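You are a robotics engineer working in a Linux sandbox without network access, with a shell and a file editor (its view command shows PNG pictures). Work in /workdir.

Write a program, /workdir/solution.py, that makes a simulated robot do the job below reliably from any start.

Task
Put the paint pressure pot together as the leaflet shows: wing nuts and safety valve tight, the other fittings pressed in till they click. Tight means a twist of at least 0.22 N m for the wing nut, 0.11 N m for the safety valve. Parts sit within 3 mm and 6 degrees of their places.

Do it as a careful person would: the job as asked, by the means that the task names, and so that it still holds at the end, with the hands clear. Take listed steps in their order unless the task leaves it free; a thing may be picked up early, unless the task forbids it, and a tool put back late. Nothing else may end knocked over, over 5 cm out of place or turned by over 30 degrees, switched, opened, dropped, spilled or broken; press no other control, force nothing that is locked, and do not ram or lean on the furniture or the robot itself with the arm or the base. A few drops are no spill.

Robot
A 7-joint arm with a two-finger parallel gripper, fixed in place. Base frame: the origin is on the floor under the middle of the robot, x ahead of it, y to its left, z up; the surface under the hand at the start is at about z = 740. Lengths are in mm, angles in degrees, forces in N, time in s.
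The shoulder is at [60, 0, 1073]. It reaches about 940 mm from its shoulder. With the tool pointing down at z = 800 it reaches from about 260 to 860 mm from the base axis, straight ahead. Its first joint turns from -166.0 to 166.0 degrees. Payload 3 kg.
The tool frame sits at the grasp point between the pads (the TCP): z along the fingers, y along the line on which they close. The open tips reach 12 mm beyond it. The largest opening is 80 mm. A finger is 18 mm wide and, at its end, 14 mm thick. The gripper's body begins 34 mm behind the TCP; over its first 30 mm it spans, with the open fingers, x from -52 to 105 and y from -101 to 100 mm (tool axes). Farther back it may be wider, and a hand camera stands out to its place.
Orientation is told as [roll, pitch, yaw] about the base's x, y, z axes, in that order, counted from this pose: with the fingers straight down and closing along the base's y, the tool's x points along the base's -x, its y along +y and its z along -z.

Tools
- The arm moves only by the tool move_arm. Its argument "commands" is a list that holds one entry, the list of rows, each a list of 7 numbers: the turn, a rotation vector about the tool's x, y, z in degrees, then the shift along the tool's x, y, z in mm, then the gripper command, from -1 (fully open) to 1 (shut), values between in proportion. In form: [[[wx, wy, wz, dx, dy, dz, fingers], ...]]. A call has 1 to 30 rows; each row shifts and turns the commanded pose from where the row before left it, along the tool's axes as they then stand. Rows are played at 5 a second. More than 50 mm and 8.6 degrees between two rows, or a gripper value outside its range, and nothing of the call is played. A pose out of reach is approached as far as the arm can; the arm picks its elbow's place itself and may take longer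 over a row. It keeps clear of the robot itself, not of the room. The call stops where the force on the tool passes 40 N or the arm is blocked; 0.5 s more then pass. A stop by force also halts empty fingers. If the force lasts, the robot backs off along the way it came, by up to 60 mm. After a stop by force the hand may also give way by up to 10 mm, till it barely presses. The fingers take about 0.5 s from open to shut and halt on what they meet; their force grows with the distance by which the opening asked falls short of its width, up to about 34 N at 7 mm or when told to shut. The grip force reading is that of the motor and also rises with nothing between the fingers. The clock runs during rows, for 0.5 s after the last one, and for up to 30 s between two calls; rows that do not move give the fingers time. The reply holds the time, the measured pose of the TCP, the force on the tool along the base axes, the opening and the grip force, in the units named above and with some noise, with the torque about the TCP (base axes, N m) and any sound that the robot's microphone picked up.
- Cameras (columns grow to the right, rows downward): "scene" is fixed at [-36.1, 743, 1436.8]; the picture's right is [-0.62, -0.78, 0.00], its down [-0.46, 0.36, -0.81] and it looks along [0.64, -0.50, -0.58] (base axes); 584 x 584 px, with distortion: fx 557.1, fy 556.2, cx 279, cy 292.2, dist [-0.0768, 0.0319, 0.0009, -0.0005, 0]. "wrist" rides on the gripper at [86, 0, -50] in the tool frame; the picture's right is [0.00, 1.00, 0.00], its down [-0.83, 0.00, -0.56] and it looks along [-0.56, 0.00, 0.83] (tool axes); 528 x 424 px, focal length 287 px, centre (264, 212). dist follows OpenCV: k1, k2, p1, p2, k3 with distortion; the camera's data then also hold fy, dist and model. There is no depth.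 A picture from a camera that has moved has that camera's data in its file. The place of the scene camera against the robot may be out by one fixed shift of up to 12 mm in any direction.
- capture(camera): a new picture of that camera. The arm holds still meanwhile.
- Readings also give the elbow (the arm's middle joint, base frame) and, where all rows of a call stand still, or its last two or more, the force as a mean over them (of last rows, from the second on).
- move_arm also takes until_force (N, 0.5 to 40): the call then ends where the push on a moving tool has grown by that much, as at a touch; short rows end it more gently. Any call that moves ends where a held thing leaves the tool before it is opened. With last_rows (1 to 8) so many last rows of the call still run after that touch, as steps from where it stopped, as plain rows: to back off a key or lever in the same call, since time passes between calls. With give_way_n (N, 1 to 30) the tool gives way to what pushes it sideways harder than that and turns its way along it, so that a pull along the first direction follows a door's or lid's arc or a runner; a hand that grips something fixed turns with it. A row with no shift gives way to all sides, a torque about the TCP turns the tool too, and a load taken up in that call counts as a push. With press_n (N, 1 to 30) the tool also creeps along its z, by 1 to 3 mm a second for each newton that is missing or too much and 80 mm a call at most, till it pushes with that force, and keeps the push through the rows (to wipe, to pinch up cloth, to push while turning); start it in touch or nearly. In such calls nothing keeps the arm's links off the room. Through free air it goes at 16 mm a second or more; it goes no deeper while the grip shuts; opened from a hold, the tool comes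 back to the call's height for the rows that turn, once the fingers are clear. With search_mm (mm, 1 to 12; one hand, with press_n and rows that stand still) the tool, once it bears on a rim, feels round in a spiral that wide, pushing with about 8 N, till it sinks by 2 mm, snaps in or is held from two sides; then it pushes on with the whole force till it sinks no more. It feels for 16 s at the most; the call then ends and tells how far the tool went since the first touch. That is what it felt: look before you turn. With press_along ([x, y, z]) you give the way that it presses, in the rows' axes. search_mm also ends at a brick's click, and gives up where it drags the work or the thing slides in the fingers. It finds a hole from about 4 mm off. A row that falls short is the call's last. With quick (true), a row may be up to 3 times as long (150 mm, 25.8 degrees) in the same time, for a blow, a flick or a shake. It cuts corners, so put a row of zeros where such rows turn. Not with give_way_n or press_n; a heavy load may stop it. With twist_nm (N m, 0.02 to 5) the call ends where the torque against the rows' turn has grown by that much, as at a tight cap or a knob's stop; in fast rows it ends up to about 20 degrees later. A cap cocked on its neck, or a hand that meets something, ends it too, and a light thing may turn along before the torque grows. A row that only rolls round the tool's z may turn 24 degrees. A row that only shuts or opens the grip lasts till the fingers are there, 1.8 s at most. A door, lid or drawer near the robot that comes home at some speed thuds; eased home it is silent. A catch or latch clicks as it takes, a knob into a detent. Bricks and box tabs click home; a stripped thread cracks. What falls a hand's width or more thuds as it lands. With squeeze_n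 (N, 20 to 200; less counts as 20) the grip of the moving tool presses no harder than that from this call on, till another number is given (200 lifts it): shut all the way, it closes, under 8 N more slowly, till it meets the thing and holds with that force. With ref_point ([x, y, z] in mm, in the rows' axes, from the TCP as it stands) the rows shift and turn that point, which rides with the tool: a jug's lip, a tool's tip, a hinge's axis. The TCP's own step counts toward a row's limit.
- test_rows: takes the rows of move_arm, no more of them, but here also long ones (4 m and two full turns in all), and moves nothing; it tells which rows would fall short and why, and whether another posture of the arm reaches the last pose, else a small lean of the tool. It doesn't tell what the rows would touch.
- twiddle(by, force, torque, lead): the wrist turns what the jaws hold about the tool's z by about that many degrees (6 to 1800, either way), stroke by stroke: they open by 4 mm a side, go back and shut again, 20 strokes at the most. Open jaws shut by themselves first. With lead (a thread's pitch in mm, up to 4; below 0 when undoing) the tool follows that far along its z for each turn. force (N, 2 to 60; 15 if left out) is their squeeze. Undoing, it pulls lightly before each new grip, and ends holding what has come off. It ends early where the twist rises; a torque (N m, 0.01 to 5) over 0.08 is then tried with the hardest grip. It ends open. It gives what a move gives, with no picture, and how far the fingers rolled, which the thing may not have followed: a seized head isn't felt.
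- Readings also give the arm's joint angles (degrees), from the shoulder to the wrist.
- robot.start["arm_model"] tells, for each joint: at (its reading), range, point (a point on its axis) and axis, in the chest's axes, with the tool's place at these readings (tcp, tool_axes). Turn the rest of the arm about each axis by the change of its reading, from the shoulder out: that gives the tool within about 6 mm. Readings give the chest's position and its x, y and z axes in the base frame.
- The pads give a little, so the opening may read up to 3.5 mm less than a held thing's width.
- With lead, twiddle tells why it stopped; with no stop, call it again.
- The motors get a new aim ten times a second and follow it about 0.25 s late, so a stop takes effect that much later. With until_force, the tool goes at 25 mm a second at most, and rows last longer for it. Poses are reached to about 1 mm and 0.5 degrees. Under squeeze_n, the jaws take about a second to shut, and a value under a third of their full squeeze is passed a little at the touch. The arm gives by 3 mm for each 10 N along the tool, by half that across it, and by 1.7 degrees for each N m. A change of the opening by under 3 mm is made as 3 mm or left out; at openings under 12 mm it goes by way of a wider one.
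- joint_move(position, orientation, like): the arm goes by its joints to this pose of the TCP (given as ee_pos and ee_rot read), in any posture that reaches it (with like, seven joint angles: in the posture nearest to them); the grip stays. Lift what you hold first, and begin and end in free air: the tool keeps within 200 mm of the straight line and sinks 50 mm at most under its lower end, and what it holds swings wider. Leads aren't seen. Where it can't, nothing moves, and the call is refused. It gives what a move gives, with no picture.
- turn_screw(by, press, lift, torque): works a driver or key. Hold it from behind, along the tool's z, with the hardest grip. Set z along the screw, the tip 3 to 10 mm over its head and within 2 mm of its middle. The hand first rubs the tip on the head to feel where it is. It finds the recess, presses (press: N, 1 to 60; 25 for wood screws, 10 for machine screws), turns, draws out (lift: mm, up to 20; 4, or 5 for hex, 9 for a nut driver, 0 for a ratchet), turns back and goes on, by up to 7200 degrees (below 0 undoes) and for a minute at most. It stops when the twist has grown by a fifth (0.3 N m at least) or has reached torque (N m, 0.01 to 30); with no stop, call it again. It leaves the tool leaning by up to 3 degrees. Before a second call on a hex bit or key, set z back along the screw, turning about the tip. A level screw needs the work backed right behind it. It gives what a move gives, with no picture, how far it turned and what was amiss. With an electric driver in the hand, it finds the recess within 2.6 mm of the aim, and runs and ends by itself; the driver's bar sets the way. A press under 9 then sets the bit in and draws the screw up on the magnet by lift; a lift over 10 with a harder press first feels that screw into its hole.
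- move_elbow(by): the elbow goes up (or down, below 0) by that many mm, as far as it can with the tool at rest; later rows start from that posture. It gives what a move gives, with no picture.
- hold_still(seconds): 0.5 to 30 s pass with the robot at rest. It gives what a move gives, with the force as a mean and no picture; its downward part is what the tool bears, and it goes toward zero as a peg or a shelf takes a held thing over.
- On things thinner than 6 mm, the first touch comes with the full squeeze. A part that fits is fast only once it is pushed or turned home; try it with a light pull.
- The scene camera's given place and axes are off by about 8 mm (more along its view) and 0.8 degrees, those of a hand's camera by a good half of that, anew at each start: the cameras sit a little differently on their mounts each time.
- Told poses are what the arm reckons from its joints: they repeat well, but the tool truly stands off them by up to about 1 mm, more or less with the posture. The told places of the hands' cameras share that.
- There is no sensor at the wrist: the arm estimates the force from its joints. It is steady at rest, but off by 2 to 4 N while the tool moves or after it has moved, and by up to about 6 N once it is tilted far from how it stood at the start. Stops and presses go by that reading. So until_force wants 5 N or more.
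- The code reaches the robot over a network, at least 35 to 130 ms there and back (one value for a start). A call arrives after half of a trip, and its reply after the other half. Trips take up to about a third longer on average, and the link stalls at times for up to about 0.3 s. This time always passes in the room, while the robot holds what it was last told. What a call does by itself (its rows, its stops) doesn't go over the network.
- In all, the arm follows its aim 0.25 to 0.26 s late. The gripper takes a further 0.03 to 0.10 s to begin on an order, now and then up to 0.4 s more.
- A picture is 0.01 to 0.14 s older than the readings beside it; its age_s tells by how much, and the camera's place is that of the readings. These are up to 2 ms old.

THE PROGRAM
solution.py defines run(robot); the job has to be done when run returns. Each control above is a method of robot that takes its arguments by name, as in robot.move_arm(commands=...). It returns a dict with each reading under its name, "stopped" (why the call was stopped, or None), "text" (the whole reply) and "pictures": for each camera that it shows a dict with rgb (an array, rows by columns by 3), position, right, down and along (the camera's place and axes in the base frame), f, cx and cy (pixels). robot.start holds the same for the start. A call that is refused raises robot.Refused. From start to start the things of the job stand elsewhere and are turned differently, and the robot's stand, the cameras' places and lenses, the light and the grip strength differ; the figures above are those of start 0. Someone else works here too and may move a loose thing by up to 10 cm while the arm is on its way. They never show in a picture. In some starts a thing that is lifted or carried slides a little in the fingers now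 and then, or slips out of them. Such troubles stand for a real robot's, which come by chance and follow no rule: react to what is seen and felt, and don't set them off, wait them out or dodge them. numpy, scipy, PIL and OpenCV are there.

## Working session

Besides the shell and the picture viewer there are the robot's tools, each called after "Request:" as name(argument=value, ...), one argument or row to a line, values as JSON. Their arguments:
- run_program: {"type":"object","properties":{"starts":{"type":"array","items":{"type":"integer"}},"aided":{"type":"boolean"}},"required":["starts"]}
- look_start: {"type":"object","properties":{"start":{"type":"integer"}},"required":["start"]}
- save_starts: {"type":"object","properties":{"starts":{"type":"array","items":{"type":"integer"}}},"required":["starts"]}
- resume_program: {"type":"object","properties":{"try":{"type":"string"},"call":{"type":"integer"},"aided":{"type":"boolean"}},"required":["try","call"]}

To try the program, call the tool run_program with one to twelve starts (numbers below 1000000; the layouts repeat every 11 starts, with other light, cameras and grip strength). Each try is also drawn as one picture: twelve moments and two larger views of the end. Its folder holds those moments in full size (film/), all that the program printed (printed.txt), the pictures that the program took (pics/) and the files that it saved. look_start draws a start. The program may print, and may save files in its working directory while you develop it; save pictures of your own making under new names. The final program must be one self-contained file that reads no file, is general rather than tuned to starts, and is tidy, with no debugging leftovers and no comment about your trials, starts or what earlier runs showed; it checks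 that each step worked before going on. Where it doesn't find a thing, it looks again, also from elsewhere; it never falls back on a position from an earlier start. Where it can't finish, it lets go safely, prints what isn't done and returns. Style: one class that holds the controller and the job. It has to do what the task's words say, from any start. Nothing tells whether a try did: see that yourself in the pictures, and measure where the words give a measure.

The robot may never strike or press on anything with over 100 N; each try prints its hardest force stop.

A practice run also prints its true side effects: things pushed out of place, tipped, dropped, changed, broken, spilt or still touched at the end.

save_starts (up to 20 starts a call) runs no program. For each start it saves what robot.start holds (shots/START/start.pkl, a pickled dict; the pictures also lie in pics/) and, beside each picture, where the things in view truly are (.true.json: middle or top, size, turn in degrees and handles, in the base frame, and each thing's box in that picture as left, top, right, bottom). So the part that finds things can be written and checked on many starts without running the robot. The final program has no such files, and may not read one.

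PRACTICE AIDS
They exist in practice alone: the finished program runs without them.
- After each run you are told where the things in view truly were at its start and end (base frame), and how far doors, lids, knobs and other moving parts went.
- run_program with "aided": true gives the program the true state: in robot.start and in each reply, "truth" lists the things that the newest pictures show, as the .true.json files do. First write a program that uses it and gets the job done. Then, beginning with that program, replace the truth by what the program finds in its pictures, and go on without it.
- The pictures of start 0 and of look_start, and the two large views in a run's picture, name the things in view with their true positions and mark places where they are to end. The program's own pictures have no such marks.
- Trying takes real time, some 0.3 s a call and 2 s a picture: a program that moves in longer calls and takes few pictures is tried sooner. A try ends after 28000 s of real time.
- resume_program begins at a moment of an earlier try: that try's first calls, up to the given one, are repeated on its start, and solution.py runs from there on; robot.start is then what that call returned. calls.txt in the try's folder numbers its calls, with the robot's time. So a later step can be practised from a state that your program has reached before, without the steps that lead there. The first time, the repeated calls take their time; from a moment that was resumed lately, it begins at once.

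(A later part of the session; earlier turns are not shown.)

```bash
cd /workdir && cat src/f_job.py
```

```text
    # ------------------------------------------------------------ taking parts

    def seat_of(self, part):
        return self.part(part.on).pose @ frame(*part.seat)

    def plan_seat(self, part, hold):
        """The tool's pose at which a part, held like that, is let go on its seat; None if there is none."""
        seat = shifted(self.seat_of(part), UP * part.stop)
        tools = [seat @ frame(yaw=yaw) @ inverse(hold) for yaw in range(0, 360, 360 if part.kind == "lid" else 10)]
        tools = [tool for tool in tools
                 if self.in_reach(tool) and self.in_reach(shifted(tool, UP * (part.entry - part.stop + 12)))]
        tools.sort(key=lambda tool: abs(self.posture(tool)[6] - 45))
        slack, opening = UP * (3.5 if part.wall else 1), part.width + 0.4 * part.spare
        return next((tool for margin in (7, 4, 2, 0.5) for tool in tools
                     if self.has_room(shifted(tool, slack), opening, margin, part)), None)

    def upright_grips(self, part):
        """Ways to take a standing part, as (cost, tool pose, opening, what is done with it next).

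        A ring that has caught on the pot's lip is taken a little higher, on its raised side.
        """
        pose = levelled(part.pose) if tilt(part.pose) < 6 else part.pose
        sides, rises = ((1, -1), (0, 2.2)) if part.wall else ((0,), (0,))
        for yaw, lean, side, rise in product(range(0, 360, 180 if part.kind == "nut" else 15), range(-24, 25, 4),
                                             sides, rises):
            tool = pose @ frame(yaw=yaw) @ pointing(0, side * part.wall, part.grip + rise, 0, lean)
            higher = place(inverse(part.pose), tool[:3, 3])[2] - part.grip
            yield 2 * abs(lean) + 6 * rise * higher, tool, part.width + part.spare, "fit"

    def lying_grips(self, part):
        """Ways to take a part that lies on its side.

        A nut is best pinched by the tips of its wings, with these towards the camera, and then stood up. A fitting
        taken with the hand leaning over its top can be fitted in that grip. Else the part is laid down elsewhere.
        """
        nut, skin = part.kind == "nut", place(part.pose, skin_of(SHAPES[part.kind]))
        for along in (17, 14, 9, 4) if nut else (part.grip, part.grip + 4, *np.arange(6, part.grip - 5, 15)):
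            point = place(part.pose, (0, 0, along))
            under = ground_under(self.board, [point, place(part.pose, (0, 0, 3))])
            ground = max([skin[:, 2].min() - 3, *under[under < point[2]]])
            for turn, lean in product(range(-180, 180, 10), (0, 12, -12, 24, -22, 40, 45, 50)):
                low = ground + 0.5 + FINGERTIP * np.cos(np.radians(lean)) + 10 * np.sin(np.radians(abs(lean)))
                tool = pointing(*point[:2], low if nut else max(low, point[2]),
                                heading(part.pose[:3, 2]) + turn + 180 * nut, lean)
                local = place(inverse(tool), skin)
                width = 2 * np.abs(local[np.abs(local[:, 0]) < 14, 1]).max(initial=0)
                skew = min(abs(wrapped(turn, 180)), 0.5 * abs(wrapped(turn - 90, 180)))
                then, cost = "lay", 90 if skew <= 10 else 140
                if nut and along > 12 and abs(turn) <= 10 and tilt(part.pose) + lean < 100:
                    then, cost = "stand", 40
                elif not nut and along >= part.grip and abs(turn) <= 10 and tilt(part.pose) - lean < 52:
                    then, cost = "fit", tilt(part.pose) - lean
                cost += 0.4 * skew + 0.3 * abs(lean) + (-along if nut else 0.3 * abs(along - part.grip))
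                for extra, spare, rise in ((0, 12 if nut else 20, 0), (6, 7 if nut else 10, 0), (9, 12, 3)):
                    if width + spare < 80:
                        yield cost + extra, shifted(tool, UP * rise), width + spare, then

    def plan_grip(self, part):
        """The best way to take a part that leaves the hand room; its cost is infinite if there is none."""
        options, twist = [], self.posture(self.tool)[6]
        for cost, tool, width, then in self.upright_grips(part) if standing(part) else self.lying_grips(part):
            cost += 0.02 * (abs(self.posture(tool)[6] - twist) + abs(self.posture(tool)[6] - 45))
            cost += 30 * sum(apart(tool, failed) < 15 and abs(tool[:3, 1] @ failed[:3, 1]) > 0.9
                             for failed in self.failed_grips)
            options += [Record(cost=cost + extra, tool=tool, width=width, then=then, margin=margin)
                        for extra, margin in ((0, 6), (6, 3), (14, 1.5))]
        for grip in sorted(options, key=lambda grip: grip.cost):
            way = [grip.tool, grip.tool @ frame(z=-25), grip.tool @ frame(z=-60), lifted(part, grip.tool)]
            if (all(self.in_reach(pose) and self.has_room(pose, grip.width, grip.margin, part) for pose in way)
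                    and self.has_room(grip.tool, part.width, grip.margin, part) and self.way_out(way[2])
                    and (grip.then != "fit" or self.plan_seat(part, inverse(grip.tool) @ part.pose) is not None)):
                return grip
        return Record(cost=np.inf, tool=None)

    def choose(self, part):
        """Of like parts, this step gets the one that is easiest to take."""
        likes = [other for other in self.loose() if other.kind == part.kind and other.pose is not None]
        if len(likes) > 1:
            easiest = min(likes, key=lambda other: self.plan_grip(other).cost)
            part.pose, easiest.pose = easiest.pose, part.pose

    def approach(self, part):
        """Brings the hand over a part until a last look finds it where it was thought to be. Gives the grip."""
        for _ in range(8):
            if part.pose is None:
                self.look_for(part)
            self.choose(part)
            planned = self.plan_grip(part)
            if planned.tool is None:
                self.travel(self.overhead(part.pose[:3, 3], max(part.pose[2, 3] + part.grip + 110, 940)))
            else:
                self.width = planned.width
                self.travel(self.drawn_in(planned.tool @ frame(z=-100 if is_large(part.kind) else -60)))
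            if self.locate(part):
                grip = self.plan_grip(part)
                if grip.tool is None:
                    raise RuntimeError(f"the hand can't get at the {part.kind}")
                if (planned.tool is not None and apart(planned.tool, grip.tool) < 12
                        and norm(turn_of(inverse(planned.tool) @ grip.tool)) < 35):
                    return grip
        raise RuntimeError(f"the {part.kind} is never where it seemed to be")

    def pick(self, part, grip):
        """Grips a part and lifts it. For one that lies low, the fingertips go right down onto the ground."""
        self.width = grip.width
        self.failed_grips.append(grip.tool)
        self.move(grip.tool @ frame(z=-40))
        self.settle(grip.tool @ frame(z=-18), pace=15)
        if not self.creep(grip.tool) and apart(self.tool, grip.tool) > 2.5:
            raise RuntimeError(f"the fingers met something beside the {part.kind}")
        if touches([(fingers(round(grip.width)), grip.tool)], self.bodies(part), 1.5):
            self.creep(shifted(grip.tool, -UP * 4), pace=1, force=5)
        self.set_fingers(part.shut)
        if abs(self.opening - part.width) > 3 if grip.then == "fit" else self.opening < 5:
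            self.set_fingers(grip.width)
            raise RuntimeError(f"the fingers missed the {part.kind}")
        self.held, self.hold = part, inverse(self.tool) @ part.pose
        if grip.then == "fit":
            self.hold = turned(self.hold, swing(self.hold[:3, 2], self.hold[:3, 2] * (1, 0, 1)), (0, 0, 0))
            self.hold[1, 3] = np.sign(self.hold[1, 3]) * part.wall
        if not self.creep(lifted(part, self.tool), pace=5, force=18):
            self.let_go(0.4)
            raise RuntimeError(f"the {part.kind} doesn't come free")
        self.failed_grips.pop()
        self.leave_edge()

    def leave_edge(self):
        """Carries what is held away from the table's front edge before it is lifted high."""
        here = place(inverse(self.board), self.tool[:3, 3])
        inward = shifted(self.tool, self.board[:3, 0] * (-75 - here[0]))
        for goal in (shifted(inward, UP * rise) for rise in range(0, 90, 10) if here[0] < -90):
            if self.in_reach(goal) and self.clear(goal):
                return self.travel(goal)

    def free_spot(self, tools):
        """A clear place on the board for the hand to go through these poses, given as from the origin."""
        spots = [self.board @ frame(x, y) for x in range(-180, 121, 15) for y in range(-420, 421, 15)]
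        spots.sort(key=lambda spot: apart(spot, self.tool) + 2 * apart(spot, self.board @ frame(-110, 240)))
        for spot in spots:
            if not touches([(ELBOW_ROOM, spot)], self.bodies(), 2):
                for twist in (105, 75, 135, 45, 0, -60):
                    turned_spot = frame(*spot[:3, 3], self.azimuth(spot) + twist)
                    poses = [turned_spot @ tool for tool in tools]
                    if (self.in_reach(turned_spot @ pointing(z=80))
                            and all(self.in_reach(pose) and self.has_room(pose, 60, 3) for pose in poses)
                            and not touches(self.load(shifted(poses[0], UP * 9)), self.bodies(), 4)):
                        return turned_spot
        raise RuntimeError("there is no free place on the board")

    def let_go(self, share):
        """Frees the held part, by that share of the fingers' spare room."""
        part, self.held = self.held, None
        part.pose = self.tool @ self.hold
        self.set_fingers(self.opening + share * part.spare)

    def put_down(self):
        """Sets the held part down on a free place, so that it is easy to take again; its top end is not left low."""
        part = self.held
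        hanging = self.tool @ self.hold
        way = -self.tool[:3, 0] if tilt(hanging) < 45 else hanging[:3, 2] * (-1 if part.kind == "nut" else 1)
        righting = swing(hanging[:3, 2], UP) * np.clip(tilt(hanging) - 98, 0, 24) / max(tilt(hanging), 1)
        tool = frame(yaw=-heading(way)) @ turned(shifted(self.tool, -self.tool[:3, 3]), righting)
        skin = np.vstack([place(self.hold, skin_of(SHAPES[part.kind])), skin_of(fingers(round(self.opening)))])
        tool = shifted(tool, -UP * place(tool, skin)[:, 2].min())
        again = pointing(*place(tool @ self.hold, (0, 0, part.grip))[:2], max(tool[2, 3], 16) + 3,
                         lean=45 if tilt(hanging) > 45 and part.kind != "nut" else 0)
        tool = self.free_spot([shifted(tool, 3 * UP), tool @ frame(z=-45), again, again @ frame(z=-60)]) @ tool
        self.travel(shifted(tool, UP * 30))
        self.creep(shifted(tool, -UP * 3), pace=1.5, force=6)
        self.let_go(0.8)
        self.move(self.tool @ frame(z=-40))

    def set_aside(self):
        """Empties the hand: a part goes back into its holder if it can, else onto a free place."""
        part = self.held
        if part.kind in HOLDERS:
            home = Record(**{**vars(part), "on": "pot", "seat": HOLDERS[part.kind]})
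            with suppress(RuntimeError):
                self.bring(home)
                self.lower(home)
                self.let_go(0.8)
            self.back_off()
        if self.held:
            self.put_down()

    def stand_up(self, nut):
        """Leans the hand over and drags the nut's foot on the board, so that it swivels upright between the pads."""
        pivot = place(self.hold, (0, 0, 15)) * (1, 0, 1)
        arc = [pointing(17.2 * np.sin(angle) - 8.4, 0, 17.2 * np.cos(angle) - 0.8, lean=50) @ frame(*-pivot)
               for angle in np.linspace(np.radians(-10) - np.arcsin(self.hold[2, 2]), np.radians(36), 5)]
        over = pointing(*arc[0][:3, 3] + UP * 60)
        spot = self.free_spot([*(raised_to(pose, max(pose[2, 3], 16.5)) for pose in (arc[0], arc[-1])), over])
        arc = [spot @ pose for pose in arc]
        self.travel(spot @ over)
        self.move(shifted(arc[0], UP * 40))
        self.settle(shifted(arc[0], UP * 8), pace=15)
        self.creep(shifted(arc[0], -UP * 5), pace=1.2, force=5)
        self.play([shifted(pose, self.tool[:3, 3] - arc[0][:3, 3])
                   for start, end in zip(arc, arc[1:]) for pose in self.line(start, end, 1.5)])
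        self.let_go(1)
        nut.pose = spot @ frame(10, yaw=90)
        self.move(shifted(self.tool, UP * 50), self.overhead(spot[:3, 3], spot[2, 3] + 80, self.posture(self.tool)[6]))

    def fetch(self, part):
        """Takes a part up in a grip in which it can be fitted."""
        for _ in range(6):
            grip = self.approach(part)
            self.pick(part, grip)
            if grip.then == "fit":
                return
            if grip.then == "stand" and self.opening > 36:
                self.stand_up(part)
            else:
                self.put_down()
        raise RuntimeError(f"the {part.kind} won't stand up")

    # ------------------------------------------------------------ fitting them

    def aimed(self, part, height):
        """The tool's pose, near its present one, that holds the part in line with its seat, that far above it."""
        seat, now = self.seat_of(part) @ frame(z=height), self.tool @ self.hold
        if part.kind == "lid":
            return seat @ inverse(self.hold)
        return shifted(turned(self.tool, swing(now[:3, 2], seat[:3, 2]), now[:3, 3]), seat[:3, 3] - now[:3, 3])

    def above_seat(self, part):
        return place(inverse(self.seat_of(part)), (self.tool @ self.hold)[:3, 3])[2]

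    def line_up(self, part, height):
        """Brings the held part in line with its seat by sight, and looks again after a large correction."""
        for _ in range(3):
            view = self.look()
            self.look_at_hold(view)
            self.look_at_pot(view)
            self.settle(self.aimed(part, height), pace=5)
            if norm((self.tool @ self.hold - view.tool @ self.hold)[:2, 3]) < 2.5:
                return

    def bring(self, part):
        """Carries the held part to just over its seat."""
        self.look_at_hold(self.look())
        tool = self.plan_seat(part, self.hold)
        if tool is None:
            raise RuntimeError(f"the {part.kind} can't be fitted as it is held")
        self.travel(shifted(tool, UP * (part.entry - part.stop + 12)))
        self.line_up(part, part.entry + 4)

    def push(self, rows, **options):
        """Lets the arm press straight down, however the hand leans."""
        self.play([self.tool] * rows, press_along=(-UP @ self.tool[:3, :3]).tolist(), **options)

    def lower(self, part):
        """Lowers the held part till it is home, feeling for the hole if it comes to rest on the rim."""
        for radius in (3, 5, None):
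            if self.above_seat(part) > part.entry:
                self.creep(self.aimed(part, part.stop if part.entry < 50 else part.entry - 12), pace=2, force=7)
            if part.stop + 8 < self.above_seat(part) < part.entry - 5:
                if self.creep(shifted(self.tool, UP * (part.stop + 6 - self.above_seat(part))), pace=5):
                    if part.kind == "liner":
                        self.line_up(part, 3)
                        self.line_up(part, part.stop)
                    else:
                        self.creep(shifted(self.tool, UP * (part.stop - self.above_seat(part))), pace=2)
            if self.above_seat(part) < part.stop + (7 if part.kind in PUSH_FITS else 3.5):
                return
            if radius is None or part.wall:
                raise RuntimeError(f"the {part.kind} doesn't go in")
            self.push(3, press_n=5, search_mm=radius)

    def press_home(self, part):
        """Presses a push fit in till it clicks, or till it stands a light pull."""
        for force in (21, 28):
            self.push(10, press_n=force)
            self.play([shifted(self.tool, UP * 0.5 * force)] * 2)
            if self.clicked or not self.creep(shifted(self.tool, UP * 7), pace=1.2, force=7):
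                return
        raise RuntimeError(f"the {part.kind} doesn't click")

    def insert(self, part):
        self.bring(part)
        self.clicked = False
        self.lower(part)
        if part.kind in PUSH_FITS:
            self.press_home(part)
        self.let_go(0.4)
        part.placed, part.turned = True, 0.0
        part.pose = self.seat_of(part) if part.kind == "lid" else raised_to(part.pose, self.seat_of(part)[2, 3])

    def feel_twist(self, screw, rest):
        """Turns on by small steps till the twist is enough. Gives the twist that goes when the fingers open."""
        for _ in range(7):
            self.roll(2.5)
            torque = self.reply["wrist_torque"][2]
            if torque - rest > 1.4 * screw.enough:
                break
        self.set_fingers(screw.open)
        return torque - self.reply["wrist_torque"][2]

    def tighten(self, part):
        """Screws a nut or the valve down, stroke by stroke, till the wrist feels that it is tight. Tells whether it is.

        The valve is gripped. The jaws only fork a nut's hub and push its wings, which allows the hand to lean.
        """
        screw, seat = SCREWS[part.kind], self.seat_of(part)
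        base = (seat[:3, 3] + raised_to(part.pose, seat[2, 3])[:3, 3]) / 2
        outward = heading(base - self.shoulder)
        middle = next(posture for posture in (np.array([*base + UP * screw.height, *-lean * frame(yaw=outward)[:3, 1], 45])
                                              for lean in range(30)) if self.in_reach(self.pose_of(posture)))

        def pose_at(twist):
            return self.pose_of(np.append(middle[:6], twist))

        face = heading(part.pose[:3, 0]) + screw.phase - outward
        if apart(self.tool, pose_at(0)) > 15:
            self.width = screw.open
            self.travel(shifted(pose_at(face + screw.period * ((185 - face) // screw.period)), UP * 30))
        self.set_fingers(screw.open)
        self.settle(pose_at(self.posture(self.tool)[6]), pace=8)
        for _ in range(24):
            first = face + screw.period * ((185 - face) // screw.period)
            self.roll(self.posture(self.tool)[6] - first)
            rest, self.width = self.reply["wrist_torque"][2], screw.shut
            left = screw.travel - part.turned
            pace = 23 if left > 420 else 11 if left > 60 else 5
            self.roll(min(first + 78, 28 * pace), pace, twist_nm=screw.stop)
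            loaded = self.reply["stopped"] or self.reply["wrist_torque"][2] - rest > screw.enough
            torque = self.feel_twist(screw, rest) if loaded else 0.0
            twist, self.width = self.posture(self.tool)[6], screw.open
            face = min(first, twist + screw.lag)
            part.turned += first - face
            part.pose = frame(*base, face + outward - screw.phase)
            if torque > screw.enough:
                return True
            if loaded:
                self.settle(pose_at(twist))
        return False

    def sight(self, part):
        """Where a fitted part shows, as told from its seat; None if it doesn't show clearly."""
        view = self.look()
        self.look_at_pot(view)
        yaws = {"nut": (0, -15, 15), "valve": (0, -20, 20)}.get(part.kind, (0,))
        starts = [shifted(part.pose @ frame(yaw=yaw), shift) for yaw in yaws for shift in grid(2, 2)[::2]]
        doubt = (2, 2, 1, 0.5, 0.5, 1) if part.kind == "liner" else (2, 2, 2, 1, 1, 5)
        score, pose = best_of(self.refit(part, [view], start, doubt) for start in starts)[0]
        return inverse(self.seat_of(part)) @ pose if score > 0.4 else None

    def inspect(self, part, felt_home):
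        """Lifts the hand off a fitted part and looks whether it sits right, from a second side if in doubt.

        A click, or tightness after the full run of the thread, counts for more than an unclear picture.
        """
        self.move(self.drawn_in(shifted(self.tool, UP * 55)), pace=20)
        off = self.sight(part)
        if off is None or not sits_right(part.kind, off):
            twist = self.posture(self.tool)[6]
            self.travel(self.overhead(part.pose[:3, 3], self.tool[2, 3] + 10, twist + (90 if twist < 45 else -90)))
            off = self.sight(part)
        if off is not None and sits_right(part.kind, off):
            part.pose = raised_to(levelled(self.seat_of(part) @ off), self.seat_of(part)[2, 3])
        elif not felt_home:
            part.placed = off is not None and part.kind in SCREWS
            part.pose = None if off is None else self.seat_of(part) @ off
            raise RuntimeError(f"the {part.kind} doesn't sit right")

    # ------------------------------------------------------------ the job

    def assemble(self, part):
        if not part.placed:
            if self.held is not part:
                self.fetch(part)
            self.insert(part)
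        if part.kind in SCREWS:
            tight = self.tighten(part)
            self.inspect(part, tight and part.turned > 0.8 * SCREWS[part.kind].travel)
            if not tight:
                raise RuntimeError(f"the {part.kind} doesn't get tight")
        else:
            self.inspect(part, part.kind in PUSH_FITS and self.clicked)
        part.done = True

    def back_off(self):
        """Gets the hand off whatever it may be touching."""
        if not self.held and self.reply["gripper_force"] > 5:
            self.set_fingers(self.opening + 12)
        self.creep(self.drawn_in(shifted(self.tool, UP * 40)), pace=5, force=15)

    def persist(self, step, *arguments):
        """Tries a step till it works. Every other new try starts afresh, with an empty hand or a new survey."""
        for attempt in range(7):
            try:
                if attempt:
                    self.back_off()
                if attempt in (2, 4, 6) and self.board is not None:
                    self.set_aside() if self.held else self.survey()
                return step(*arguments)
            except (RuntimeError, self.robot.Refused) as trouble:
                print(f"Trouble: {trouble}")
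        raise RuntimeError("a step failed again and again")

    def withdraw(self):
        """Leaves the hand empty and well clear of the work."""
        if self.held:
            self.set_aside()
        if self.board is not None:
            self.travel(self.drawn_in(raised_to(self.tool, max(self.tool[2, 3], 1060))))

    def run(self):
        with suppress(RuntimeError):
            self.persist(self.calibrate)
            self.persist(self.survey)
            for part in self.parts:
                self.persist(self.assemble, part)
        with suppress(RuntimeError):
            self.persist(self.withdraw)
        left = [part.kind for part in self.parts if not part.done]
        print(f"Not done: {', '.join(left)}." if left else "The pot is put together.")


def run(robot):
    PotAssembly(robot).run()
```

```bash
cd /workdir && cat src/a_geo.py src/b_parts.py
```

```text
"""Assembles the paint pressure pot in the order of its leaflet.

Things are found by fitting their known shapes to the edges in the hand camera's pictures.
Poses are 4 x 4 matrices in the robot's base frame; lengths are in mm, angles in degrees.
"""
from contextlib import suppress
from functools import lru_cache
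from itertools import combinations, product
from types import SimpleNamespace as Record

import cv2
import numpy as np
from scipy.spatial.transform import Rotation

# ---------------------------------------------------------------- poses

UP = np.array([0.0, 0.0, 1.0])
FINGERS_DOWN = np.diag([-1.0, 1.0, -1.0, 1.0])
inverse = np.linalg.inv
norm = np.linalg.norm


def frame(x=0.0, y=0.0, z=0.0, yaw=0.0, pitch=0.0, roll=0.0):
    pose = np.eye(4)
    pose[:3, :3] = Rotation.from_euler("xyz", [roll, pitch, yaw], degrees=True).as_matrix()
    pose[:3, 3] = x, y, z
    return pose


def place(pose, points):
    return np.asarray(points, float) @ pose[:3, :3].T + pose[:3, 3]


def shifted(pose, by):
    pose = pose.copy()
    pose[:3, 3] += by
    return pose


def turned(pose, rotation_vector, about=None):
    """The pose turned by a rotation vector (base axes) about a point, by default its origin."""
    about = pose[:3, 3] if about is None else np.asarray(about, float)
    turn = np.eye(4)
    turn[:3, :3] = Rotation.from_rotvec(rotation_vector, degrees=True).as_matrix()
    turn[:3, 3] = about - turn[:3, :3] @ about
    return turn @ pose


def turn_of(matrix):
    return Rotation.from_matrix(matrix[:3, :3]).as_rotvec(degrees=True)


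def swing(start, end):
    """The shortest rotation vector that takes one direction to another."""
    axis = np.cross(start, end)
    return axis / max(norm(axis), 1e-9) * np.degrees(np.arctan2(norm(axis), np.dot(start, end)))


def tilt(pose):
    return float(np.degrees(np.arccos(np.clip(pose[2, 2], -1, 1))))


def heading(vector):
    return float(np.degrees(np.arctan2(vector[1], vector[0])))


def apart(a, b):
    return float(norm(a[:3, 3] - b[:3, 3]))


def wrapped(angle, period=360.0):
    return (angle + period / 2) % period - period / 2


def raised_to(pose, z):
    return shifted(pose, UP * (z - pose[2, 3]))


def levelled(pose):
    return turned(pose, swing(pose[:3, 2], UP))


def mean_pose(poses):
    mean = shifted(np.eye(4), np.mean([pose[:3, 3] for pose in poses], 0))
    mean[:3, :3] = Rotation.from_matrix([pose[:3, :3] for pose in poses]).mean().as_matrix()
    return mean


# ---------------------------------------------------------------- shapes


def ring(radius, count):
    angle = np.arange(count) * 2 * np.pi / count
    return radius * np.stack([np.cos(angle), np.sin(angle)], 1)


def at_height(outline, z):
    return np.column_stack([outline, np.full(len(outline), float(z))])


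def line_points(starts, ends, spacing):
    """Points at about that spacing along straight lines, with their tangents."""
    lengths = norm(ends - starts, axis=1)
    counts = np.round(lengths / spacing).astype(int)
    line = np.repeat(np.arange(len(counts)), counts)
    share = (np.arange(len(line)) - (np.cumsum(counts) - counts)[line] + 0.5) / counts[line]
    run = (ends - starts)[line]
    return starts[line] + share[:, None] * run, run / lengths[line, None]


def make_solid(skin, smooth=False, **form):
    middle = (skin.min(0) + skin.max(0)) / 2
    return Record(skin=skin, middle=middle, size=norm(skin - middle, axis=1).max(), smooth=smooth, **form)


def cylinder(radius, z0, z1, at=(0, 0), bore=0.0, top=None, smooth=False):
    """A round solid along z. With top, its radius runs to that value. Of a smooth one only the outline shows."""
    radii = radius, radius if top is None else top
    skin = [at_height(ring(r, 8 + int(1.5 * r)) + at, z)
            for r, z in np.linspace((radii[0], z0), (radii[1], z1), 2 + int((z1 - z0) / 12))]
    return make_solid(np.vstack(skin), smooth, round=True, radii=radii, z=(z0, z1), at=np.array(at, float), bore=bore)


def prism(outline, z0, z1, axes=(0, 1, 2)):
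    """A convex outline drawn out from z0 to z1. axes tells which column is x, y and z."""
    low, high = (at_height(np.array(outline, float), z)[:, list(axes)] for z in (z0, z1))
    onward = np.roll(low, -1, 0)
    normals = np.vstack([np.cross(onward - low, high - low), high[:2] - low[:2]])
    anchors = np.vstack([low, low[0], high[0]])
    normals *= (np.sign(((anchors - (low + high).mean(0) / 2) * normals).sum(1)) / norm(normals, axis=1))[:, None]
    starts, ends = np.vstack([low, high, low]), np.vstack([onward, np.roll(high, -1, 0), high])
    return make_solid(np.vstack([low, high, line_points(starts, ends, 5)[0]]), round=False, normals=normals,
                      offsets=(normals * anchors).sum(1), starts=starts, ends=ends)


def box(x0, x1, y0, y1, z0, z1):
    return prism([(x0, y0), (x1, y0), (x1, y1), (x0, y1)], z0, z1)


def hexagon(radius, z0, z1, at=(0, 0)):
    return prism(ring(radius, 6) + at, z0, z1)


def solid_edges(solid, eye, spacing):
    """Points and tangents along a solid's edges and along its outline as seen from the eye."""
    if not solid.round:
        return [line_points(solid.starts, solid.ends, spacing)]
    found = []
    for radius, z in [*zip(solid.radii, solid.z), *((solid.bore, z) for z in solid.z if solid.bore)]:
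        unit = ring(1.0, max(6, int(2 * np.pi * radius / spacing)))
        found.append((at_height(radius * unit + solid.at, z), at_height(unit[:, ::-1] * (-1, 1), 0)))
    to_eye = eye[:2] - solid.at
    slope = (solid.radii[1] - solid.radii[0]) / (solid.z[1] - solid.z[0])
    cosine = (solid.radii[0] + slope * (eye[2] - solid.z[0])) / max(norm(to_eye), 1e-6)
    if abs(cosine) < 1:
        angle = np.arctan2(to_eye[1], to_eye[0]) + np.arccos(cosine) * np.array([-1, 1])
        unit = np.stack([np.cos(angle), np.sin(angle)], 1)
        found.append(line_points(*(at_height(r * unit + solid.at, z) for r, z in zip(solid.radii, solid.z)), spacing))
    return found


def within_radius(start, run, radius, growth):
    """The stretch of each ray (start + t * run) that lies within radius + t * growth of the z axis."""
    a = (run[:, :2] ** 2).sum(1) - growth ** 2
    b = (start[:, :2] * run[:, :2]).sum(1) - radius * growth
    a = np.where(np.abs(a) < 1e-9, 1e-9, a)
    root = np.sqrt(np.maximum(b * b - a * ((start[:, :2] ** 2).sum(1) - radius ** 2), 0))
    first, last = (-b - root) / a, (-b + root) / a
    steep = a < 0
    return (np.where(steep & (growth < 0), -np.inf, first), np.where(steep & (growth > 0), np.inf, last))


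def hidden(solids, points, eye, skin=0.2):
    """Which points have one of the solids between them and the eye."""
    run = eye - points
    run[np.abs(run) < 1e-9] = 1e-9
    blocked = np.zeros(len(points), bool)
    for solid in solids:
        if solid.round:
            start = points - (*solid.at, 0)
            ends = (np.array([solid.z[0] + skin, solid.z[1] - skin]) - start[:, 2:]) / run[:, 2:]
            slope = (solid.radii[1] - solid.radii[0]) / (solid.z[1] - solid.z[0])
            radius = solid.radii[0] - skin + slope * (start[:, 2] - solid.z[0])
            first, last = within_radius(start, run, radius, slope * run[:, 2])
            first, last = np.maximum(first, ends.min(1)).clip(min=0), np.minimum(last, ends.max(1)).clip(max=1)
            inside = first < last
            if solid.bore:
                opens, closes = within_radius(start, run, solid.bore + skin, np.zeros(len(run)))
                inside &= (first < opens) | (last > closes)
        else:
            rate = run @ solid.normals.T + 1e-12
            reach = (solid.offsets - skin - points @ solid.normals.T) / rate
            inside = np.where(rate < 0, reach, 0).max(1).clip(min=0) < np.where(rate > 0, reach, 1).min(1).clip(max=1)
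        blocked |= inside
    return blocked


def outside(solid, points):
    """How far at least each point lies outside a solid."""
    if not solid.round:
        return (points @ solid.normals.T - solid.offsets).max(1)
    radius, z = norm(points[:, :2] - solid.at, axis=1), points[:, 2]
    inner = solid.bore - radius if solid.bore else z - np.inf
    return np.max([radius - max(solid.radii), inner, solid.z[0] - z, z - solid.z[1]], axis=0)


def touches(bodies, others, margin):
    """Whether any of the bodies, given as (shape, pose), comes within the margin of one of the others."""
    for (shape, pose), (other, other_pose) in product(bodies, others):
        there = inverse(other_pose) @ pose
        middles, sizes = place(there, [solid.middle for solid in shape]), np.array([solid.size for solid in shape])
        for obstacle in other:
            for index in np.flatnonzero(outside(obstacle, middles) - sizes < margin):
                if (outside(obstacle, place(there, shape[index].skin)).min() < margin
                        or outside(shape[index], place(inverse(there), obstacle.skin)).min() < margin):
                    return True
    return False


def skin_of(shape):
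    return np.vstack([solid.skin for solid in shape])


# ---------------------------------------------------------------- the parts, each from its base up

STUDS = [(-58.7, 58.7), (58.7, -58.7), (-58.7, -58.7), (58.7, 58.7)]
WING = np.array([(8.3, 2.4), (17.2, 6.9), (21.2, 15.2), (19.6, 22.1), (13, 22.2), (8.3, 13.2)])

SHAPES = {
    "pot": [cylinder(62.8, 0, 133, bore=59.8), cylinder(95, 125, 130, bore=62.6), cylinder(62, 0, 5),
            *(cylinder(3.9, 130, 157, at) for at in STUDS)],
    "liner": [cylinder(56.4, 0, 122.3, bore=53.2)],
    "gasket": [cylinder(75.9, 0, 5, bore=64.5)],
    "lid": [cylinder(95.2, 0, 5.8), cylinder(14, 6, 35.6, bore=5.9), cylinder(10.8, 6, 23.4, (0, -50), bore=5),
            cylinder(11.6, 6, 17.6, (0, 45.8), bore=5.2), hexagon(10.4, 6, 18.3, (-50, 0)),
            cylinder(4.8, 18.2, 18.3, (-50, 0)), *(cylinder(4.2, 5.7, 5.8, at) for at in STUDS)],
    "nut": [cylinder(8.4, 0, 12.4, bore=4.1), *(prism(WING * (side, 1), -1.8, 1.8, (0, 2, 1)) for side in (1, -1))],
    "valve": [hexagon(12.4, 11, 24.8), cylinder(5, 2, 11), cylinder(7.8, 24.8, 39.6), cylinder(3, 39.6, 44.8),
              cylinder(5.8, 44.8, 47.8)],
    "tube": [cylinder(10.8, 134.7, 150.6), cylinder(4.7, 0, 134.7), cylinder(6.1, 150.6, 163.8),
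             cylinder(6.5, 163.8, 171, top=5.4)],
    "gauge": [cylinder(20.8, 24.4, 41.7), cylinder(5, 0, 24.4), cylinder(18.2, 42.2, 42.3)],
    "regulator": [cylinder(18.1, 17.5, 39.8, smooth=True), cylinder(15.2, 14, 17.5, top=18.1, smooth=True),
                  cylinder(18.1, 39.8, 44.4, top=15, smooth=True), cylinder(15, 30, 50), cylinder(5.2, 0, 14),
                  cylinder(5, 50, 59.2), cylinder(5, 59.2, 62.2, top=3)],
    "knob": [cylinder(15.6, 0, 20.2)],
}


def handling(width, grip, seat, on="lid", spare=20.0, wall=0.0, entry=12.0, stop=0.0):
    """How a part is taken and where it goes.

    The jaws come with spare room (below 0: they spread inside it) and hold it at the opening width, at the height
    grip over its base, and on its wall if that radius is given. Its seat is told from the base of the part that it
    goes on. It first meets that part entry above its seat, and is let go stop above it.
    """
    return Record(width=width, grip=grip, seat=seat, on=on, spare=spare, wall=wall, entry=entry, stop=stop,
                  shut=0.0 if spare > 0 else 80.0)


LEAFLET = [("liner", handling(77.5, 121, (0, 0, 5), "pot", spare=-24, entry=128, stop=1)),
           ("gasket", handling(11, 13, (0, 0, 130), "pot", wall=70.2, entry=3, stop=2.6)),
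           ("lid", handling(28, 26, (0, 0, 135), "pot", spare=14, entry=22)),
           *(("nut", handling(16.5, 16, (*stud, 141), "pot", entry=16, stop=8)) for stud in STUDS),
           ("valve", handling(22.5, 25.4, (-50, 0, 8), entry=10.5, stop=5)),
           ("tube", handling(21.5, 151, (0, 45.8, -117), entry=134.5)),
           ("gauge", handling(41, 36, (0, -50, 10), entry=13)),
           ("regulator", handling(35.5, 35, (0, 0, 21.7), entry=14)),
           ("knob", handling(31, 18, (0, 0, 50.8), "regulator"))]
PUSH_FITS = ("tube", "gauge", "regulator", "knob")

# The jaws work at height over the seat, between the openings shut and open. They fit at phase from the part's x axis
# and again every period degrees, and turn by lag before the part follows. It goes down in about travel degrees.
# A stroke ends at the twist stop (N m); the twist that is enough is twice the one asked for.
SCREWS = {"nut": Record(height=20.5, shut=20, open=52, phase=0, period=180, lag=37, travel=2200, stop=0.55, enough=0.44),
          "valve": Record(height=27, shut=0, open=34, phase=30, period=60, lag=0, travel=1150, stop=0.35, enough=0.22)}

# The board that the kit lies on and what stands round it, from the middle of the pot's foot.
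BOARD_HEIGHT = 752.0
BOARD = [box(-215, 145, -450, 450, -12, 0), box(-175, -125, -195, -145, 0, 60), box(-175, -125, -395, -200, 0, 20)]
STANDS = [*(box(-38, 118, y - 4, y + 4, 0, 12) for y in (-238, -162)),
          *(box(-82, 112, y - 4, y + 4, 0, 12) for y in (192.5, 287.5)),
          *(cylinder(3.3, 0, 13, (-170, y)) for y in (180, 250, 320, 390)),
          box(-81, 81, -10, 10, 0, 14), box(-10, 10, -81, 81, 0, 14)]
ROOM = [box(-255, 595, -600, 600, -40, -12), box(-255, 595, -620, -600, -12, 600), box(175, 400, -50, 560, -12, 260)]
BENCH = [*BOARD, *SHAPES["pot"], cylinder(95, 12, 18, (15, 240)), cylinder(76.3, 12, 17, (40, -200), 64.2)]
UNDER_FLANGE = [cylinder(107, 0, 125, bore=63)]
ELBOW_ROOM = [cylinder(38, 4, 45), cylinder(112, 45, 150)]
HOLDERS = {"gasket": (40, -200, 12), "lid": (15, 240, 12), "valve": (-150, -370, 9), "tube": (-150, -170, 0),
           "gauge": (-150, -305, 6), "regulator": (-150, -235, 6)}

# The ways in which a part can lie: how far it is tipped over, and how far rolled about its own axis.
LYING = {"nut": [(90, 0), (90, -25), (90, 25), (124, 0)], "valve": [(94, 0), (94, 30)],
         "tube": [(87.4, 0)], "gauge": [(90, 0), (58, 0)], "regulator": [(90, 0)], "knob": [(90, 0)],
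         "gasket": [(over, 0) for over in (15, 30, 45, 60, 72, 84)]}

# Colours: the black and red parts show little green; two others have the middle of their brass at these heights.
MOST_GREEN = {"gasket": 0.45, "regulator": 0.42, "knob": 0.65}
BRASS = {"valve": 23, "tube": 149}


def middle_of(kind):
    skin = skin_of(SHAPES[kind])
    return (skin.min(0) + skin.max(0)) / 2


def is_large(kind):
    return SHAPES[kind][0].size > 50


def standing(part):
    return tilt(part.pose) < 45 or is_large(part.kind)


def sits_right(kind, off):
    """Whether a part that shows at this pose, told from its seat, is home. Large parts are measured more finely."""
    if is_large(kind):
        return norm(off[:2, 3]) < 2.5 and off[2, 3] + 70 * np.sin(np.radians(tilt(off))) < 1.8
    return norm(off[:2, 3]) < 3 and off[2, 3] < 2.5 and tilt(off) < 6


def resting_poses(kind, lying):
    """The poses in which a part stands, or lies, on level ground, with its middle over the origin."""
    yaws = {"nut": range(0, 180, 15), "lid": range(0, 360, 10), "valve": (0, 20, 40)}.get(kind, (0,))
    turns = [frame(yaw=yaw) for yaw in yaws]
    if kind == "knob":
        turns += [frame(yaw=yaw, roll=25) for yaw in range(0, 360, 60)]
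    if lying:
        turns = [frame(yaw=yaw, roll=over) @ frame(yaw=roll)
                 for yaw in range(0, 360, 5 if kind == "tube" else 15) for over, roll in LYING[kind]]
    poses = [shifted(turn, (*-place(turn, middle_of(kind))[:2], -place(turn, skin_of(SHAPES[kind]))[:, 2].min()))
             for turn in turns]
    return poses + [shifted(pose, UP * 12) for pose in poses if kind in ("gasket", "lid")]


def ground_under(board, points):
    """The height of what lies under each point: the closed pot, a holder, the board or the table; else NaN."""
    flat = place(inverse(board), points) * (1, 1, 0)
    floors = [cylinder(95, 0, 141), *BOARD[::-1], ROOM[0]]
    over = [outside(solid, flat + UP * solid.middle[2]) <= 0 for solid in floors]
    return board[2, 3] + np.select(over, [solid.skin[:, 2].max() for solid in floors], np.nan)


# ---------------------------------------------------------------- the hand, in the tool's axes

FINGERTIP = 12.3
REACH = 708.0
UPPER_ARM, FOREARM, FOREARM_CRANK = 326.6, 392.8, 12.1
PALM = [prism([(-24, -31), (24, -31), (35, -100), (-35, -100)], -105, 105, (0, 2, 1)),
        box(-56, 110, -22, 22, -95, -52), box(70, 110, -22, 22, -52, -41), cylinder(50, -210, -100)]
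WRIST = [cylinder(68, -68, 68)]


@lru_cache(maxsize=None)
def fingers(width, short=0.0):
    pad = np.array([(0, FINGERTIP - short), (13.5, FINGERTIP - short), (15, -9), (0, -9)])
    shank = np.array([(0, -9), (15, -9), (28, -36), (8, -36)])
    return [prism((outline + (width / 2, 0)) * (side, 1), -10, 10, (2, 0, 1))
            for outline in (pad, shank) for side in (1, -1)]


def pointing(x=0.0, y=0.0, z=0.0, yaw=0.0, lean=0.0):
    """A tool pose with the fingers down; a positive lean about the closing axis lifts the camera."""
    return frame(x, y, z, yaw, lean) @ FINGERS_DOWN


def lifted(part, tool):
    """Where the tool goes first with a part: straight up if it stands, maybe in a holder; else back the way it came."""
    return shifted(tool, UP * 20) if standing(part) else tool @ frame(z=-45)
```

```bash
cd /workdir && cat src/d_arm.py src/e_see.py
```

```text
# ---------------------------------------------------------------- the controller and the job


class PotAssembly:
    """Drives the arm and puts the pot together. A step that goes wrong raises RuntimeError and is tried anew."""

    def __init__(self, robot):
        self.robot = robot
        self.clicked = False
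        self.note(robot.start)
        self.shoulder = np.add(robot.start["chest position"], robot.start["arm_model"]["point"][0])
        self.camera = inverse(self.tool) @ make_view(robot.start["pictures"]["wrist"]).told
        self.mount = np.eye(4)
        self.width = 80.0
        self.board = None
        self.surveys = 0
        self.bare_spots, self.failed_grips = [], []
        self.pot = Record(kind="pot", pose=None)
        self.parts = [Record(kind=kind, pose=None, last_seen=None, placed=False, done=False, turned=0.0, **vars(how))
                      for kind, how in LEAFLET]
        self.held = self.hold = None

    # ------------------------------------------------------------ moving

    def note(self, reply):
        self.reply = reply
        self.opening = reply["opening"]
        self.clicked |= any(sound in str(reply.get("heard")) for sound in ("snap", "click"))
        self.tool = frame(*reply["ee_pos"], *reply["ee_rot"][::-1]) @ FINGERS_DOWN

    def rows(self, poses):
        steps = [inverse(start) @ end for start, end in zip([self.tool, *poses], poses)]
        return [[float(value) for value in (*turn_of(step), *step[:3, 3], 1 - self.width / 40)] for step in steps]

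    def play(self, poses, **options):
        """Goes through the poses, one to a row. Tells whether it got to the end."""
        for first in range(0, len(poses), 29):
            self.note(self.robot.move_arm(commands=[self.rows(poses[first:first + 29])], **options))
            if self.held and abs(self.opening - self.held.shut) < 0.9:
                lost, self.held = self.held, None
                lost.pose, lost.last_seen = None, place(self.tool @ self.hold, middle_of(lost.kind))
                raise RuntimeError(f"the {lost.kind} slipped out of the fingers")
            if self.reply["stopped"]:
                return False
        return True

    def roll(self, angle, pace=23.0, **options):
        """Sets the fingers, then turns the tool about its own axis: clockwise from above for a positive angle."""
        count, grip = 1 + int(abs(angle) / pace), 1 - self.width / 40
        rows = [[0, 0, float(step), 0, 0, 0, grip] for step in [0] + [angle / count] * count]
        self.note(self.robot.move_arm(commands=[rows], **options))

    def azimuth(self, pose):
        return heading(pose[:3, 3] - self.shoulder)

    def posture(self, pose):
        """A tool pose as its place, its lean (a rotation vector) and the wrist's turn from straight ahead."""
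        lean = swing(-UP, pose[:3, 2])
        twist = heading(-turned(pose, -lean)[:3, 0]) - self.azimuth(pose)
        return np.array([*pose[:3, 3], *lean, wrapped(twist - 45) + 45])

    def pose_of(self, posture):
        yaw = posture[6] + heading(posture[:3] - self.shoulder)
        return turned(pointing(*posture[:3], yaw), posture[3:6])

    def line(self, start, end, pace=40.0):
        """The rows' poses of a straight move, with the wrist turning the way that its range allows."""
        first, last = self.posture(start), self.posture(end)
        turn = norm(last[3:6] - first[3:6]) + abs(last[6] - first[6])
        turn += 1.4 * abs(wrapped(self.azimuth(end) - self.azimuth(start)))
        count = 1 + int(max(apart(start, end) / pace, turn / 8))
        return [self.pose_of(posture) for posture in np.linspace(first, last, count + 1)[1:]]

    def wrist(self, pose):
        back = place(pose, (0, 0, -207))
        inward = place(inverse(pose), self.shoulder)[:2]
        return shifted(pose, back - pose[:3, 3] + pose[:3, :2] @ (88 * inward / norm(inward)))

    def in_reach(self, pose):
        """Whether the arm is long enough for a pose, and the wrist need neither turn too far nor bend backwards."""
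        arm = self.wrist(pose)[:3, 3] - self.shoulder
        span, posture = norm(arm), self.posture(pose)
        if span > REACH or abs(posture[6] - 45) > 152 or norm(posture[3:6]) > 58:
            return False
        slope = np.arccos((span ** 2 + FOREARM ** 2 - UPPER_ARM ** 2) / (2 * span * FOREARM)) - np.arcsin(arm[2] / span)
        forearm = frame(yaw=heading(arm), pitch=np.degrees(slope) + FOREARM_CRANK)
        return pose[:3, 2] @ forearm[:3, 2] < -0.05

    def drawn_in(self, pose):
        """The pose, moved towards the robot as far as the arm's length asks."""
        while norm(self.wrist(pose)[:3, 3] - self.shoulder) > REACH:
            pose = shifted(pose, -5 * frame(yaw=self.azimuth(pose))[:3, 0])
        return pose

    def bodies(self, *left_out):
        """The (shape, pose) of everything on the bench, but for what is held or left out."""
        things = [thing for thing in (self.pot, *self.parts)
                  if thing.pose is not None and not any(thing is other for other in (self.held, *left_out))]
        return [(BOARD + STANDS + ROOM, self.board), *((SHAPES[thing.kind], thing.pose) for thing in things)]

    def hand(self, pose, width, short=0.0):
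        wrist = self.wrist(pose)
        to_elbow = self.shoulder + 300 * UP - wrist[:3, 3]
        forearm = shifted(wrist, 110 * to_elbow / norm(to_elbow))
        return [(fingers(round(width), short) + PALM, pose), (WRIST, wrist), (WRIST, forearm)]

    def has_room(self, pose, width, margin, *left_out):
        """Whether the hand fits there with that margin all round; only the fingertips may come nearer."""
        return not touches(self.hand(pose, width, margin), self.bodies(*left_out), margin)

    def load(self, pose):
        return [(SHAPES[self.held.kind], pose @ self.hold)] if self.held else []

    def move(self, *goals, pace=40.0):
        """Straight moves through free air."""
        poses = [pose for start, end in zip([self.tool, *goals], goals) for pose in self.line(start, end, pace)]
        if not self.play(poses + poses[-1:]):
            raise RuntimeError(f"the arm was stopped: {self.reply['stopped']}")
        if apart(self.tool, goals[-1]) > 8:
            raise RuntimeError("the arm fell short")

    def unwind(self):
        """Where the elbow has wandered to the side, swings the arm back to its plain posture, high over the bench."""
        if abs(self.reply["joint angles"][2]) > 60:
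            azimuth = self.azimuth(self.pot.pose)
            home = self.overhead(place(frame(*self.shoulder, azimuth), (520, 0, 0)), 1150, 45)
            self.play(self.line(self.tool, self.drawn_in(raised_to(self.tool, 1150))))
            self.note(self.robot.joint_move(position=home[:3, 3].tolist(), orientation=[0, 0, azimuth + 45],
                                            like=[azimuth, -5, 0, 115, 0, 70, -45]))

    def settle(self, goal, pace=40.0):
        """Moves to a pose in free air and takes out what the joints' friction leaves, at the foot of what is held."""
        foot = self.hold if self.held else np.eye(4)
        for _ in range(4):
            if apart(self.tool @ foot, goal @ foot) < 0.7 and norm(turn_of(inverse(self.tool) @ goal)) < 0.8:
                break
            self.move(goal, pace=pace)

    def clear(self, pose):
        """Whether the hand, with what it holds, passes there well clear of everything."""
        return not touches(self.hand(pose, self.opening) + self.load(pose), self.bodies(), 15)

    def way_out(self, pose):
        """The way, from a pose on, by which the hand and its load get out from under the pot's flange; or none."""
        def meets(tool, others, margin):
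            return touches(self.hand(tool, self.opening, margin) + self.load(tool), others, margin)

        way, outward = [pose], heading(pose[:3, 3] - self.pot.pose[:3, 3])
        steps = [6 * UP, *(frame(yaw=outward + aside, pitch=-rise)[:3, 0] * 6
                           for aside in (0, 40, -40, 70, -70) for rise in (45, 0))]
        while way and meets(way[-1], [(UNDER_FLANGE, self.pot.pose)], 0):
            way = next(([*way, shifted(way[-1], step)] for margin in (5, 2, 0) for step in steps
                        if not meets(shifted(way[-1], step), self.bodies(), margin)), [])
        return way

    def travel(self, goal):
        """Goes up, across and down to a pose, high enough to pass over all that is on the way."""
        self.play(self.way_out(self.tool)[1:], until_force=15)
        self.unwind()
        way_in = self.way_out(goal)[::-1] or [goal]
        for height in np.arange(max(self.tool[2, 3], way_in[0][2, 3]), 1200, 20):
            up, over = (self.drawn_in(raised_to(pose, height)) for pose in (self.tool, way_in[0]))
            if all(self.clear(pose) for pose in self.line(up, over, 25)[:-1]):
                break
        self.move(up, over, *way_in)

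    def creep(self, goal, pace=2.5, force=9):
        """Moves slowly to a pose. Tells whether it got there; a stop after which no force is left doesn't count."""
        before = np.array(self.reply["ft_force"])
        for _ in range(3):
            if self.play(self.line(self.tool, goal, pace), until_force=force):
                return True
            if norm(self.reply["ft_force"] - before) > 0.4 * force:
                break
        return False

    def set_fingers(self, width):
        self.width = float(np.clip(width, 0, 80))
        self.play([self.tool])

    # ------------------------------------------------------------ seeing

    def look(self):
        view = make_view(self.robot.capture(camera="wrist")["pictures"]["wrist"])
        view.tool = view.told @ inverse(self.camera)
        view.pose = view.told @ self.mount
        view.screens = [(fingers(round(self.opening) - 1), view.tool), (PALM[:1], view.tool)]
        return view

    def overhead(self, point, height, twist=0.0):
        return self.drawn_in(self.pose_of(np.array([*point[:2], height, 0, 0, 0, twist])))

    def find_board(self):
        """Finds the board in the room, moving the hand aside and looking with its camera too if need be."""
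        for azimuth in (0, 60, -30, 30, None):
            for camera in ("scene", "wrist"):
                board = find_bench(make_view(self.robot.capture(camera=camera)["pictures"][camera]), self.shoulder)
                if board is not None:
                    return board
            if azimuth is not None:
                self.move(self.overhead(place(frame(*self.shoulder, azimuth), (480, 0, 0)), 1180))
        raise RuntimeError("the board doesn't show")

    def calibrate(self):
        """Looks at the pot with the wrist turned all round, which shows how the camera sits on the hand."""
        board = self.find_board()
        self.move(self.overhead(board[:3, 3], self.tool[2, 3]), self.overhead(board[:3, 3], 1090))
        view = self.look()
        board = slide(view, BENCH, board, grid(80, 5), slack=3)[1]
        board = fit([view], BENCH, board, (9, 9, 9, 1, 1, 3), spans=(10, 8, 5, 3, 2))
        board, shape, views, poses = levelled(raised_to(board, BOARD_HEIGHT)), SHAPES["pot"], [], []
        for aside, height, twist in ((0, 1030, -90), (-110, 1010, 0), (110, 1010, 0), (0, 1030, 90), (0, 1030, 180),
                                     (0, 960, 180), (0, 960, 0)):
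            self.move(self.overhead(place(board, (0, aside, 0)), height, twist))
            views.append(self.look())
            pose = slide(views[-1], shape, board, grid(36, 2), slack=3)[1]
            poses.append(fit(views[-1:], shape, pose, (9, 9, 9, 1, 1, 3), spans=(10, 8, 5, 3, 2, 2)))
        mount, pot = fit_mount(views, shape, poses)
        if credit(views, shape, pot, ()) < 0.35:
            raise RuntimeError("the pot doesn't show clearly")
        self.mount, self.board, self.pot.pose = mount, pot, pot

    def loose(self):
        return [part for part in self.parts if not part.placed and part is not self.held]

    def unclaimed(self, part, pose):
        """Whether a part may be at this pose: no other is known to be there, and it wasn't sought there in vain."""
        spots = [place(other.pose, middle_of(other.kind)) for other in self.parts
                 if other is not part and other.pose is not None]
        spots += [spot for kind, spot in self.bare_spots if kind == part.kind]
        return all(norm(place(pose, middle_of(part.kind)) - spot) > 15 for spot in spots)

    def hunt(self, part, views, centre, reach):
        """The likeliest poses of a part in the views, best first. Only nuts are thought to lie at the first look."""
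        kind, others, matches = part.kind, self.bodies(part), []
        views = [without(view, others) for view in views]
        if kind in BRASS and self.surveys:
            matches += best_of(brass_matches(views, kind, others), 8)
        for lying in (False, True) if kind == "nut" or kind in LYING and self.surveys else (False,):
            rough = resting_matches(views, kind, resting_poses(kind, lying), self.board, centre, reach, others)
            matches += best_of(rough, 4 + int(reach / (30 if lying else 100)))
        found = [refine(views, kind, pose, others) for _, pose in matches]
        return best_of((score, pose) for score, pose in found if self.unclaimed(part, pose)
                       and not touches([(SHAPES[kind], shifted(pose, 4 * UP))], others[:1], -3))

    def refit(self, part, views, pose, doubt):
        others = self.bodies(part)
        pose = fit(views, SHAPES[part.kind], pose, doubt, others)
        return credit(views, SHAPES[part.kind], pose, others), pose

    def survey(self):
        """Passes along the board, each time in another way, and finds all the loose parts anew."""
        x, yaw, height = ((-170, 0, 1000), (-60, 90, 1030), (-170, 0, 1000), (40, -60, 1030))[self.surveys % 4]
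        views, found = [], {}
        for y in (-390, -130, 130, 390):
            self.travel(self.drawn_in(raised_to(self.board @ pointing(x, y, 0, yaw), height)))
            views.append(self.look())
        for part in self.loose():
            part.pose = None
        self.board = fit(views, BOARD, self.board, (2, 2, 0.01, 0.01, 0.01, 1), self.bodies()[1:])
        for part in self.loose():
            if part.kind in HOLDERS:
                score, pose = self.refit(part, views, self.board @ frame(*HOLDERS[part.kind]), (3, 3, 1, 1, 1, 3))
                part.pose = pose if score > 0.38 and self.unclaimed(part, pose) else None
        for part in sorted(self.loose(), key=lambda part: part.kind == "nut"):
            if part.pose is None:
                if part.kind not in found:
                    found[part.kind] = self.hunt(part, views, self.board[:3, 3], 600)
                part.pose = next((pose for score, pose in found[part.kind]
                                  if score > 0.38 and self.unclaimed(part, pose)), None)
        self.surveys += 1

    def locate(self, part):
        """Looks at a part from where the hand is. Tells whether it is there."""
        views, centre = [self.look()], place(part.pose, middle_of(part.kind))
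        found = [self.refit(part, views, part.pose, (3, 3, 1, 2, 2, 5))]
        if part.kind not in HOLDERS or found[0][0] < 0.55:
            found += self.hunt(part, views, centre, 20)
        score, part.pose = best_of(found)[0]
        if score < 0.4:
            part.pose, part.last_seen = None, centre
            self.bare_spots = [*self.bare_spots[-5:], (part.kind, centre)]
        return part.pose is not None

    def look_for(self, part):
        """Looks for a part that has gone: from three sides round the place where it was last, then all over."""
        if part.last_seen is not None:
            centre, part.last_seen, views = part.last_seen, None, []
            for twist in (0, 90, -90):
                self.travel(self.drawn_in(self.overhead(centre, 1010, twist) @ frame(x=40)))
                views.append(self.look())
            part.pose = next((pose for score, pose in self.hunt(part, views, centre, 170) if score > 0.38), None)
        if part.pose is None:
            self.survey()
        if part.pose is None:
            self.bare_spots = self.bare_spots[1:]
            raise RuntimeError(f"the {part.kind} doesn't show anywhere")

    def look_at_hold(self, view):
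        """Measures how the held part sits in the fingers; between the pads it can slide and swivel."""
        shape, others, thought = SHAPES[self.held.kind], self.bodies(), view.tool @ self.hold
        doubt = (3, 1, 0.3, 1, 3, 1) if self.held.wall else (2, 1, 1, 0.3, 3, 1)
        shifts = np.vstack([grid(14, 1.5)[:, (0, 2, 1)] + (0, y, 0) for y in (-1, 0, 1)]) @ view.tool[:3, :3].T
        tries = [slide(view, shape, turned(thought, angle * view.tool[:3, 1], view.tool[:3, 3]), shifts, others, gap=3)
                 for angle in range(-30, 31, 5)]
        starts = [thought, *(pose for _, pose in best_of(tries, 3))]
        poses = [fit([view], shape, pose, doubt, others, axes=view.tool) for pose in starts]
        scores = [support(view, shape, pose, others)[0] - 0.04 * (index > 0) for index, pose in enumerate(poses)]
        if max(scores) < 0.25:
            raise RuntimeError(f"the {self.held.kind} doesn't show in the fingers")
        self.hold = inverse(view.tool) @ fit([view], shape, poses[np.argmax(scores)], doubt, others, (2, 1.5, 1.5),
                                             view.tool)
        return max(scores)

    def look_at_pot(self, view):
        """Follows the pot, with all that is on it, if it has shifted. The lid has a little play on its studs."""
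        lid, fitted = self.part("lid"), [self.pot, *(part for part in self.parts if part.placed)]
        on_studs = [self.pot, *(part for part in fitted if part.kind == "nut")]
        groups = ((lid, fitted, 1), (self.pot, on_studs, 0.4)) if lid.placed else ((self.pot, fitted, 1),)
        for base, riders, doubt in groups:
            others = self.bodies(base) + self.load(view.tool)
            pose = fit([view], SHAPES[base.kind], base.pose, (doubt, doubt, 0.01, 0.01, 0.01, doubt ** 3), others)
            score, visible = support(view, SHAPES[base.kind], pose, others)
            if score > 0.4 and visible > 0.1:
                shift = pose @ inverse(base.pose)
                for thing in riders:
                    thing.pose = shift @ thing.pose

    def part(self, kind):
        return self.pot if kind == "pot" else next(part for part in self.parts if part.kind == kind)
```

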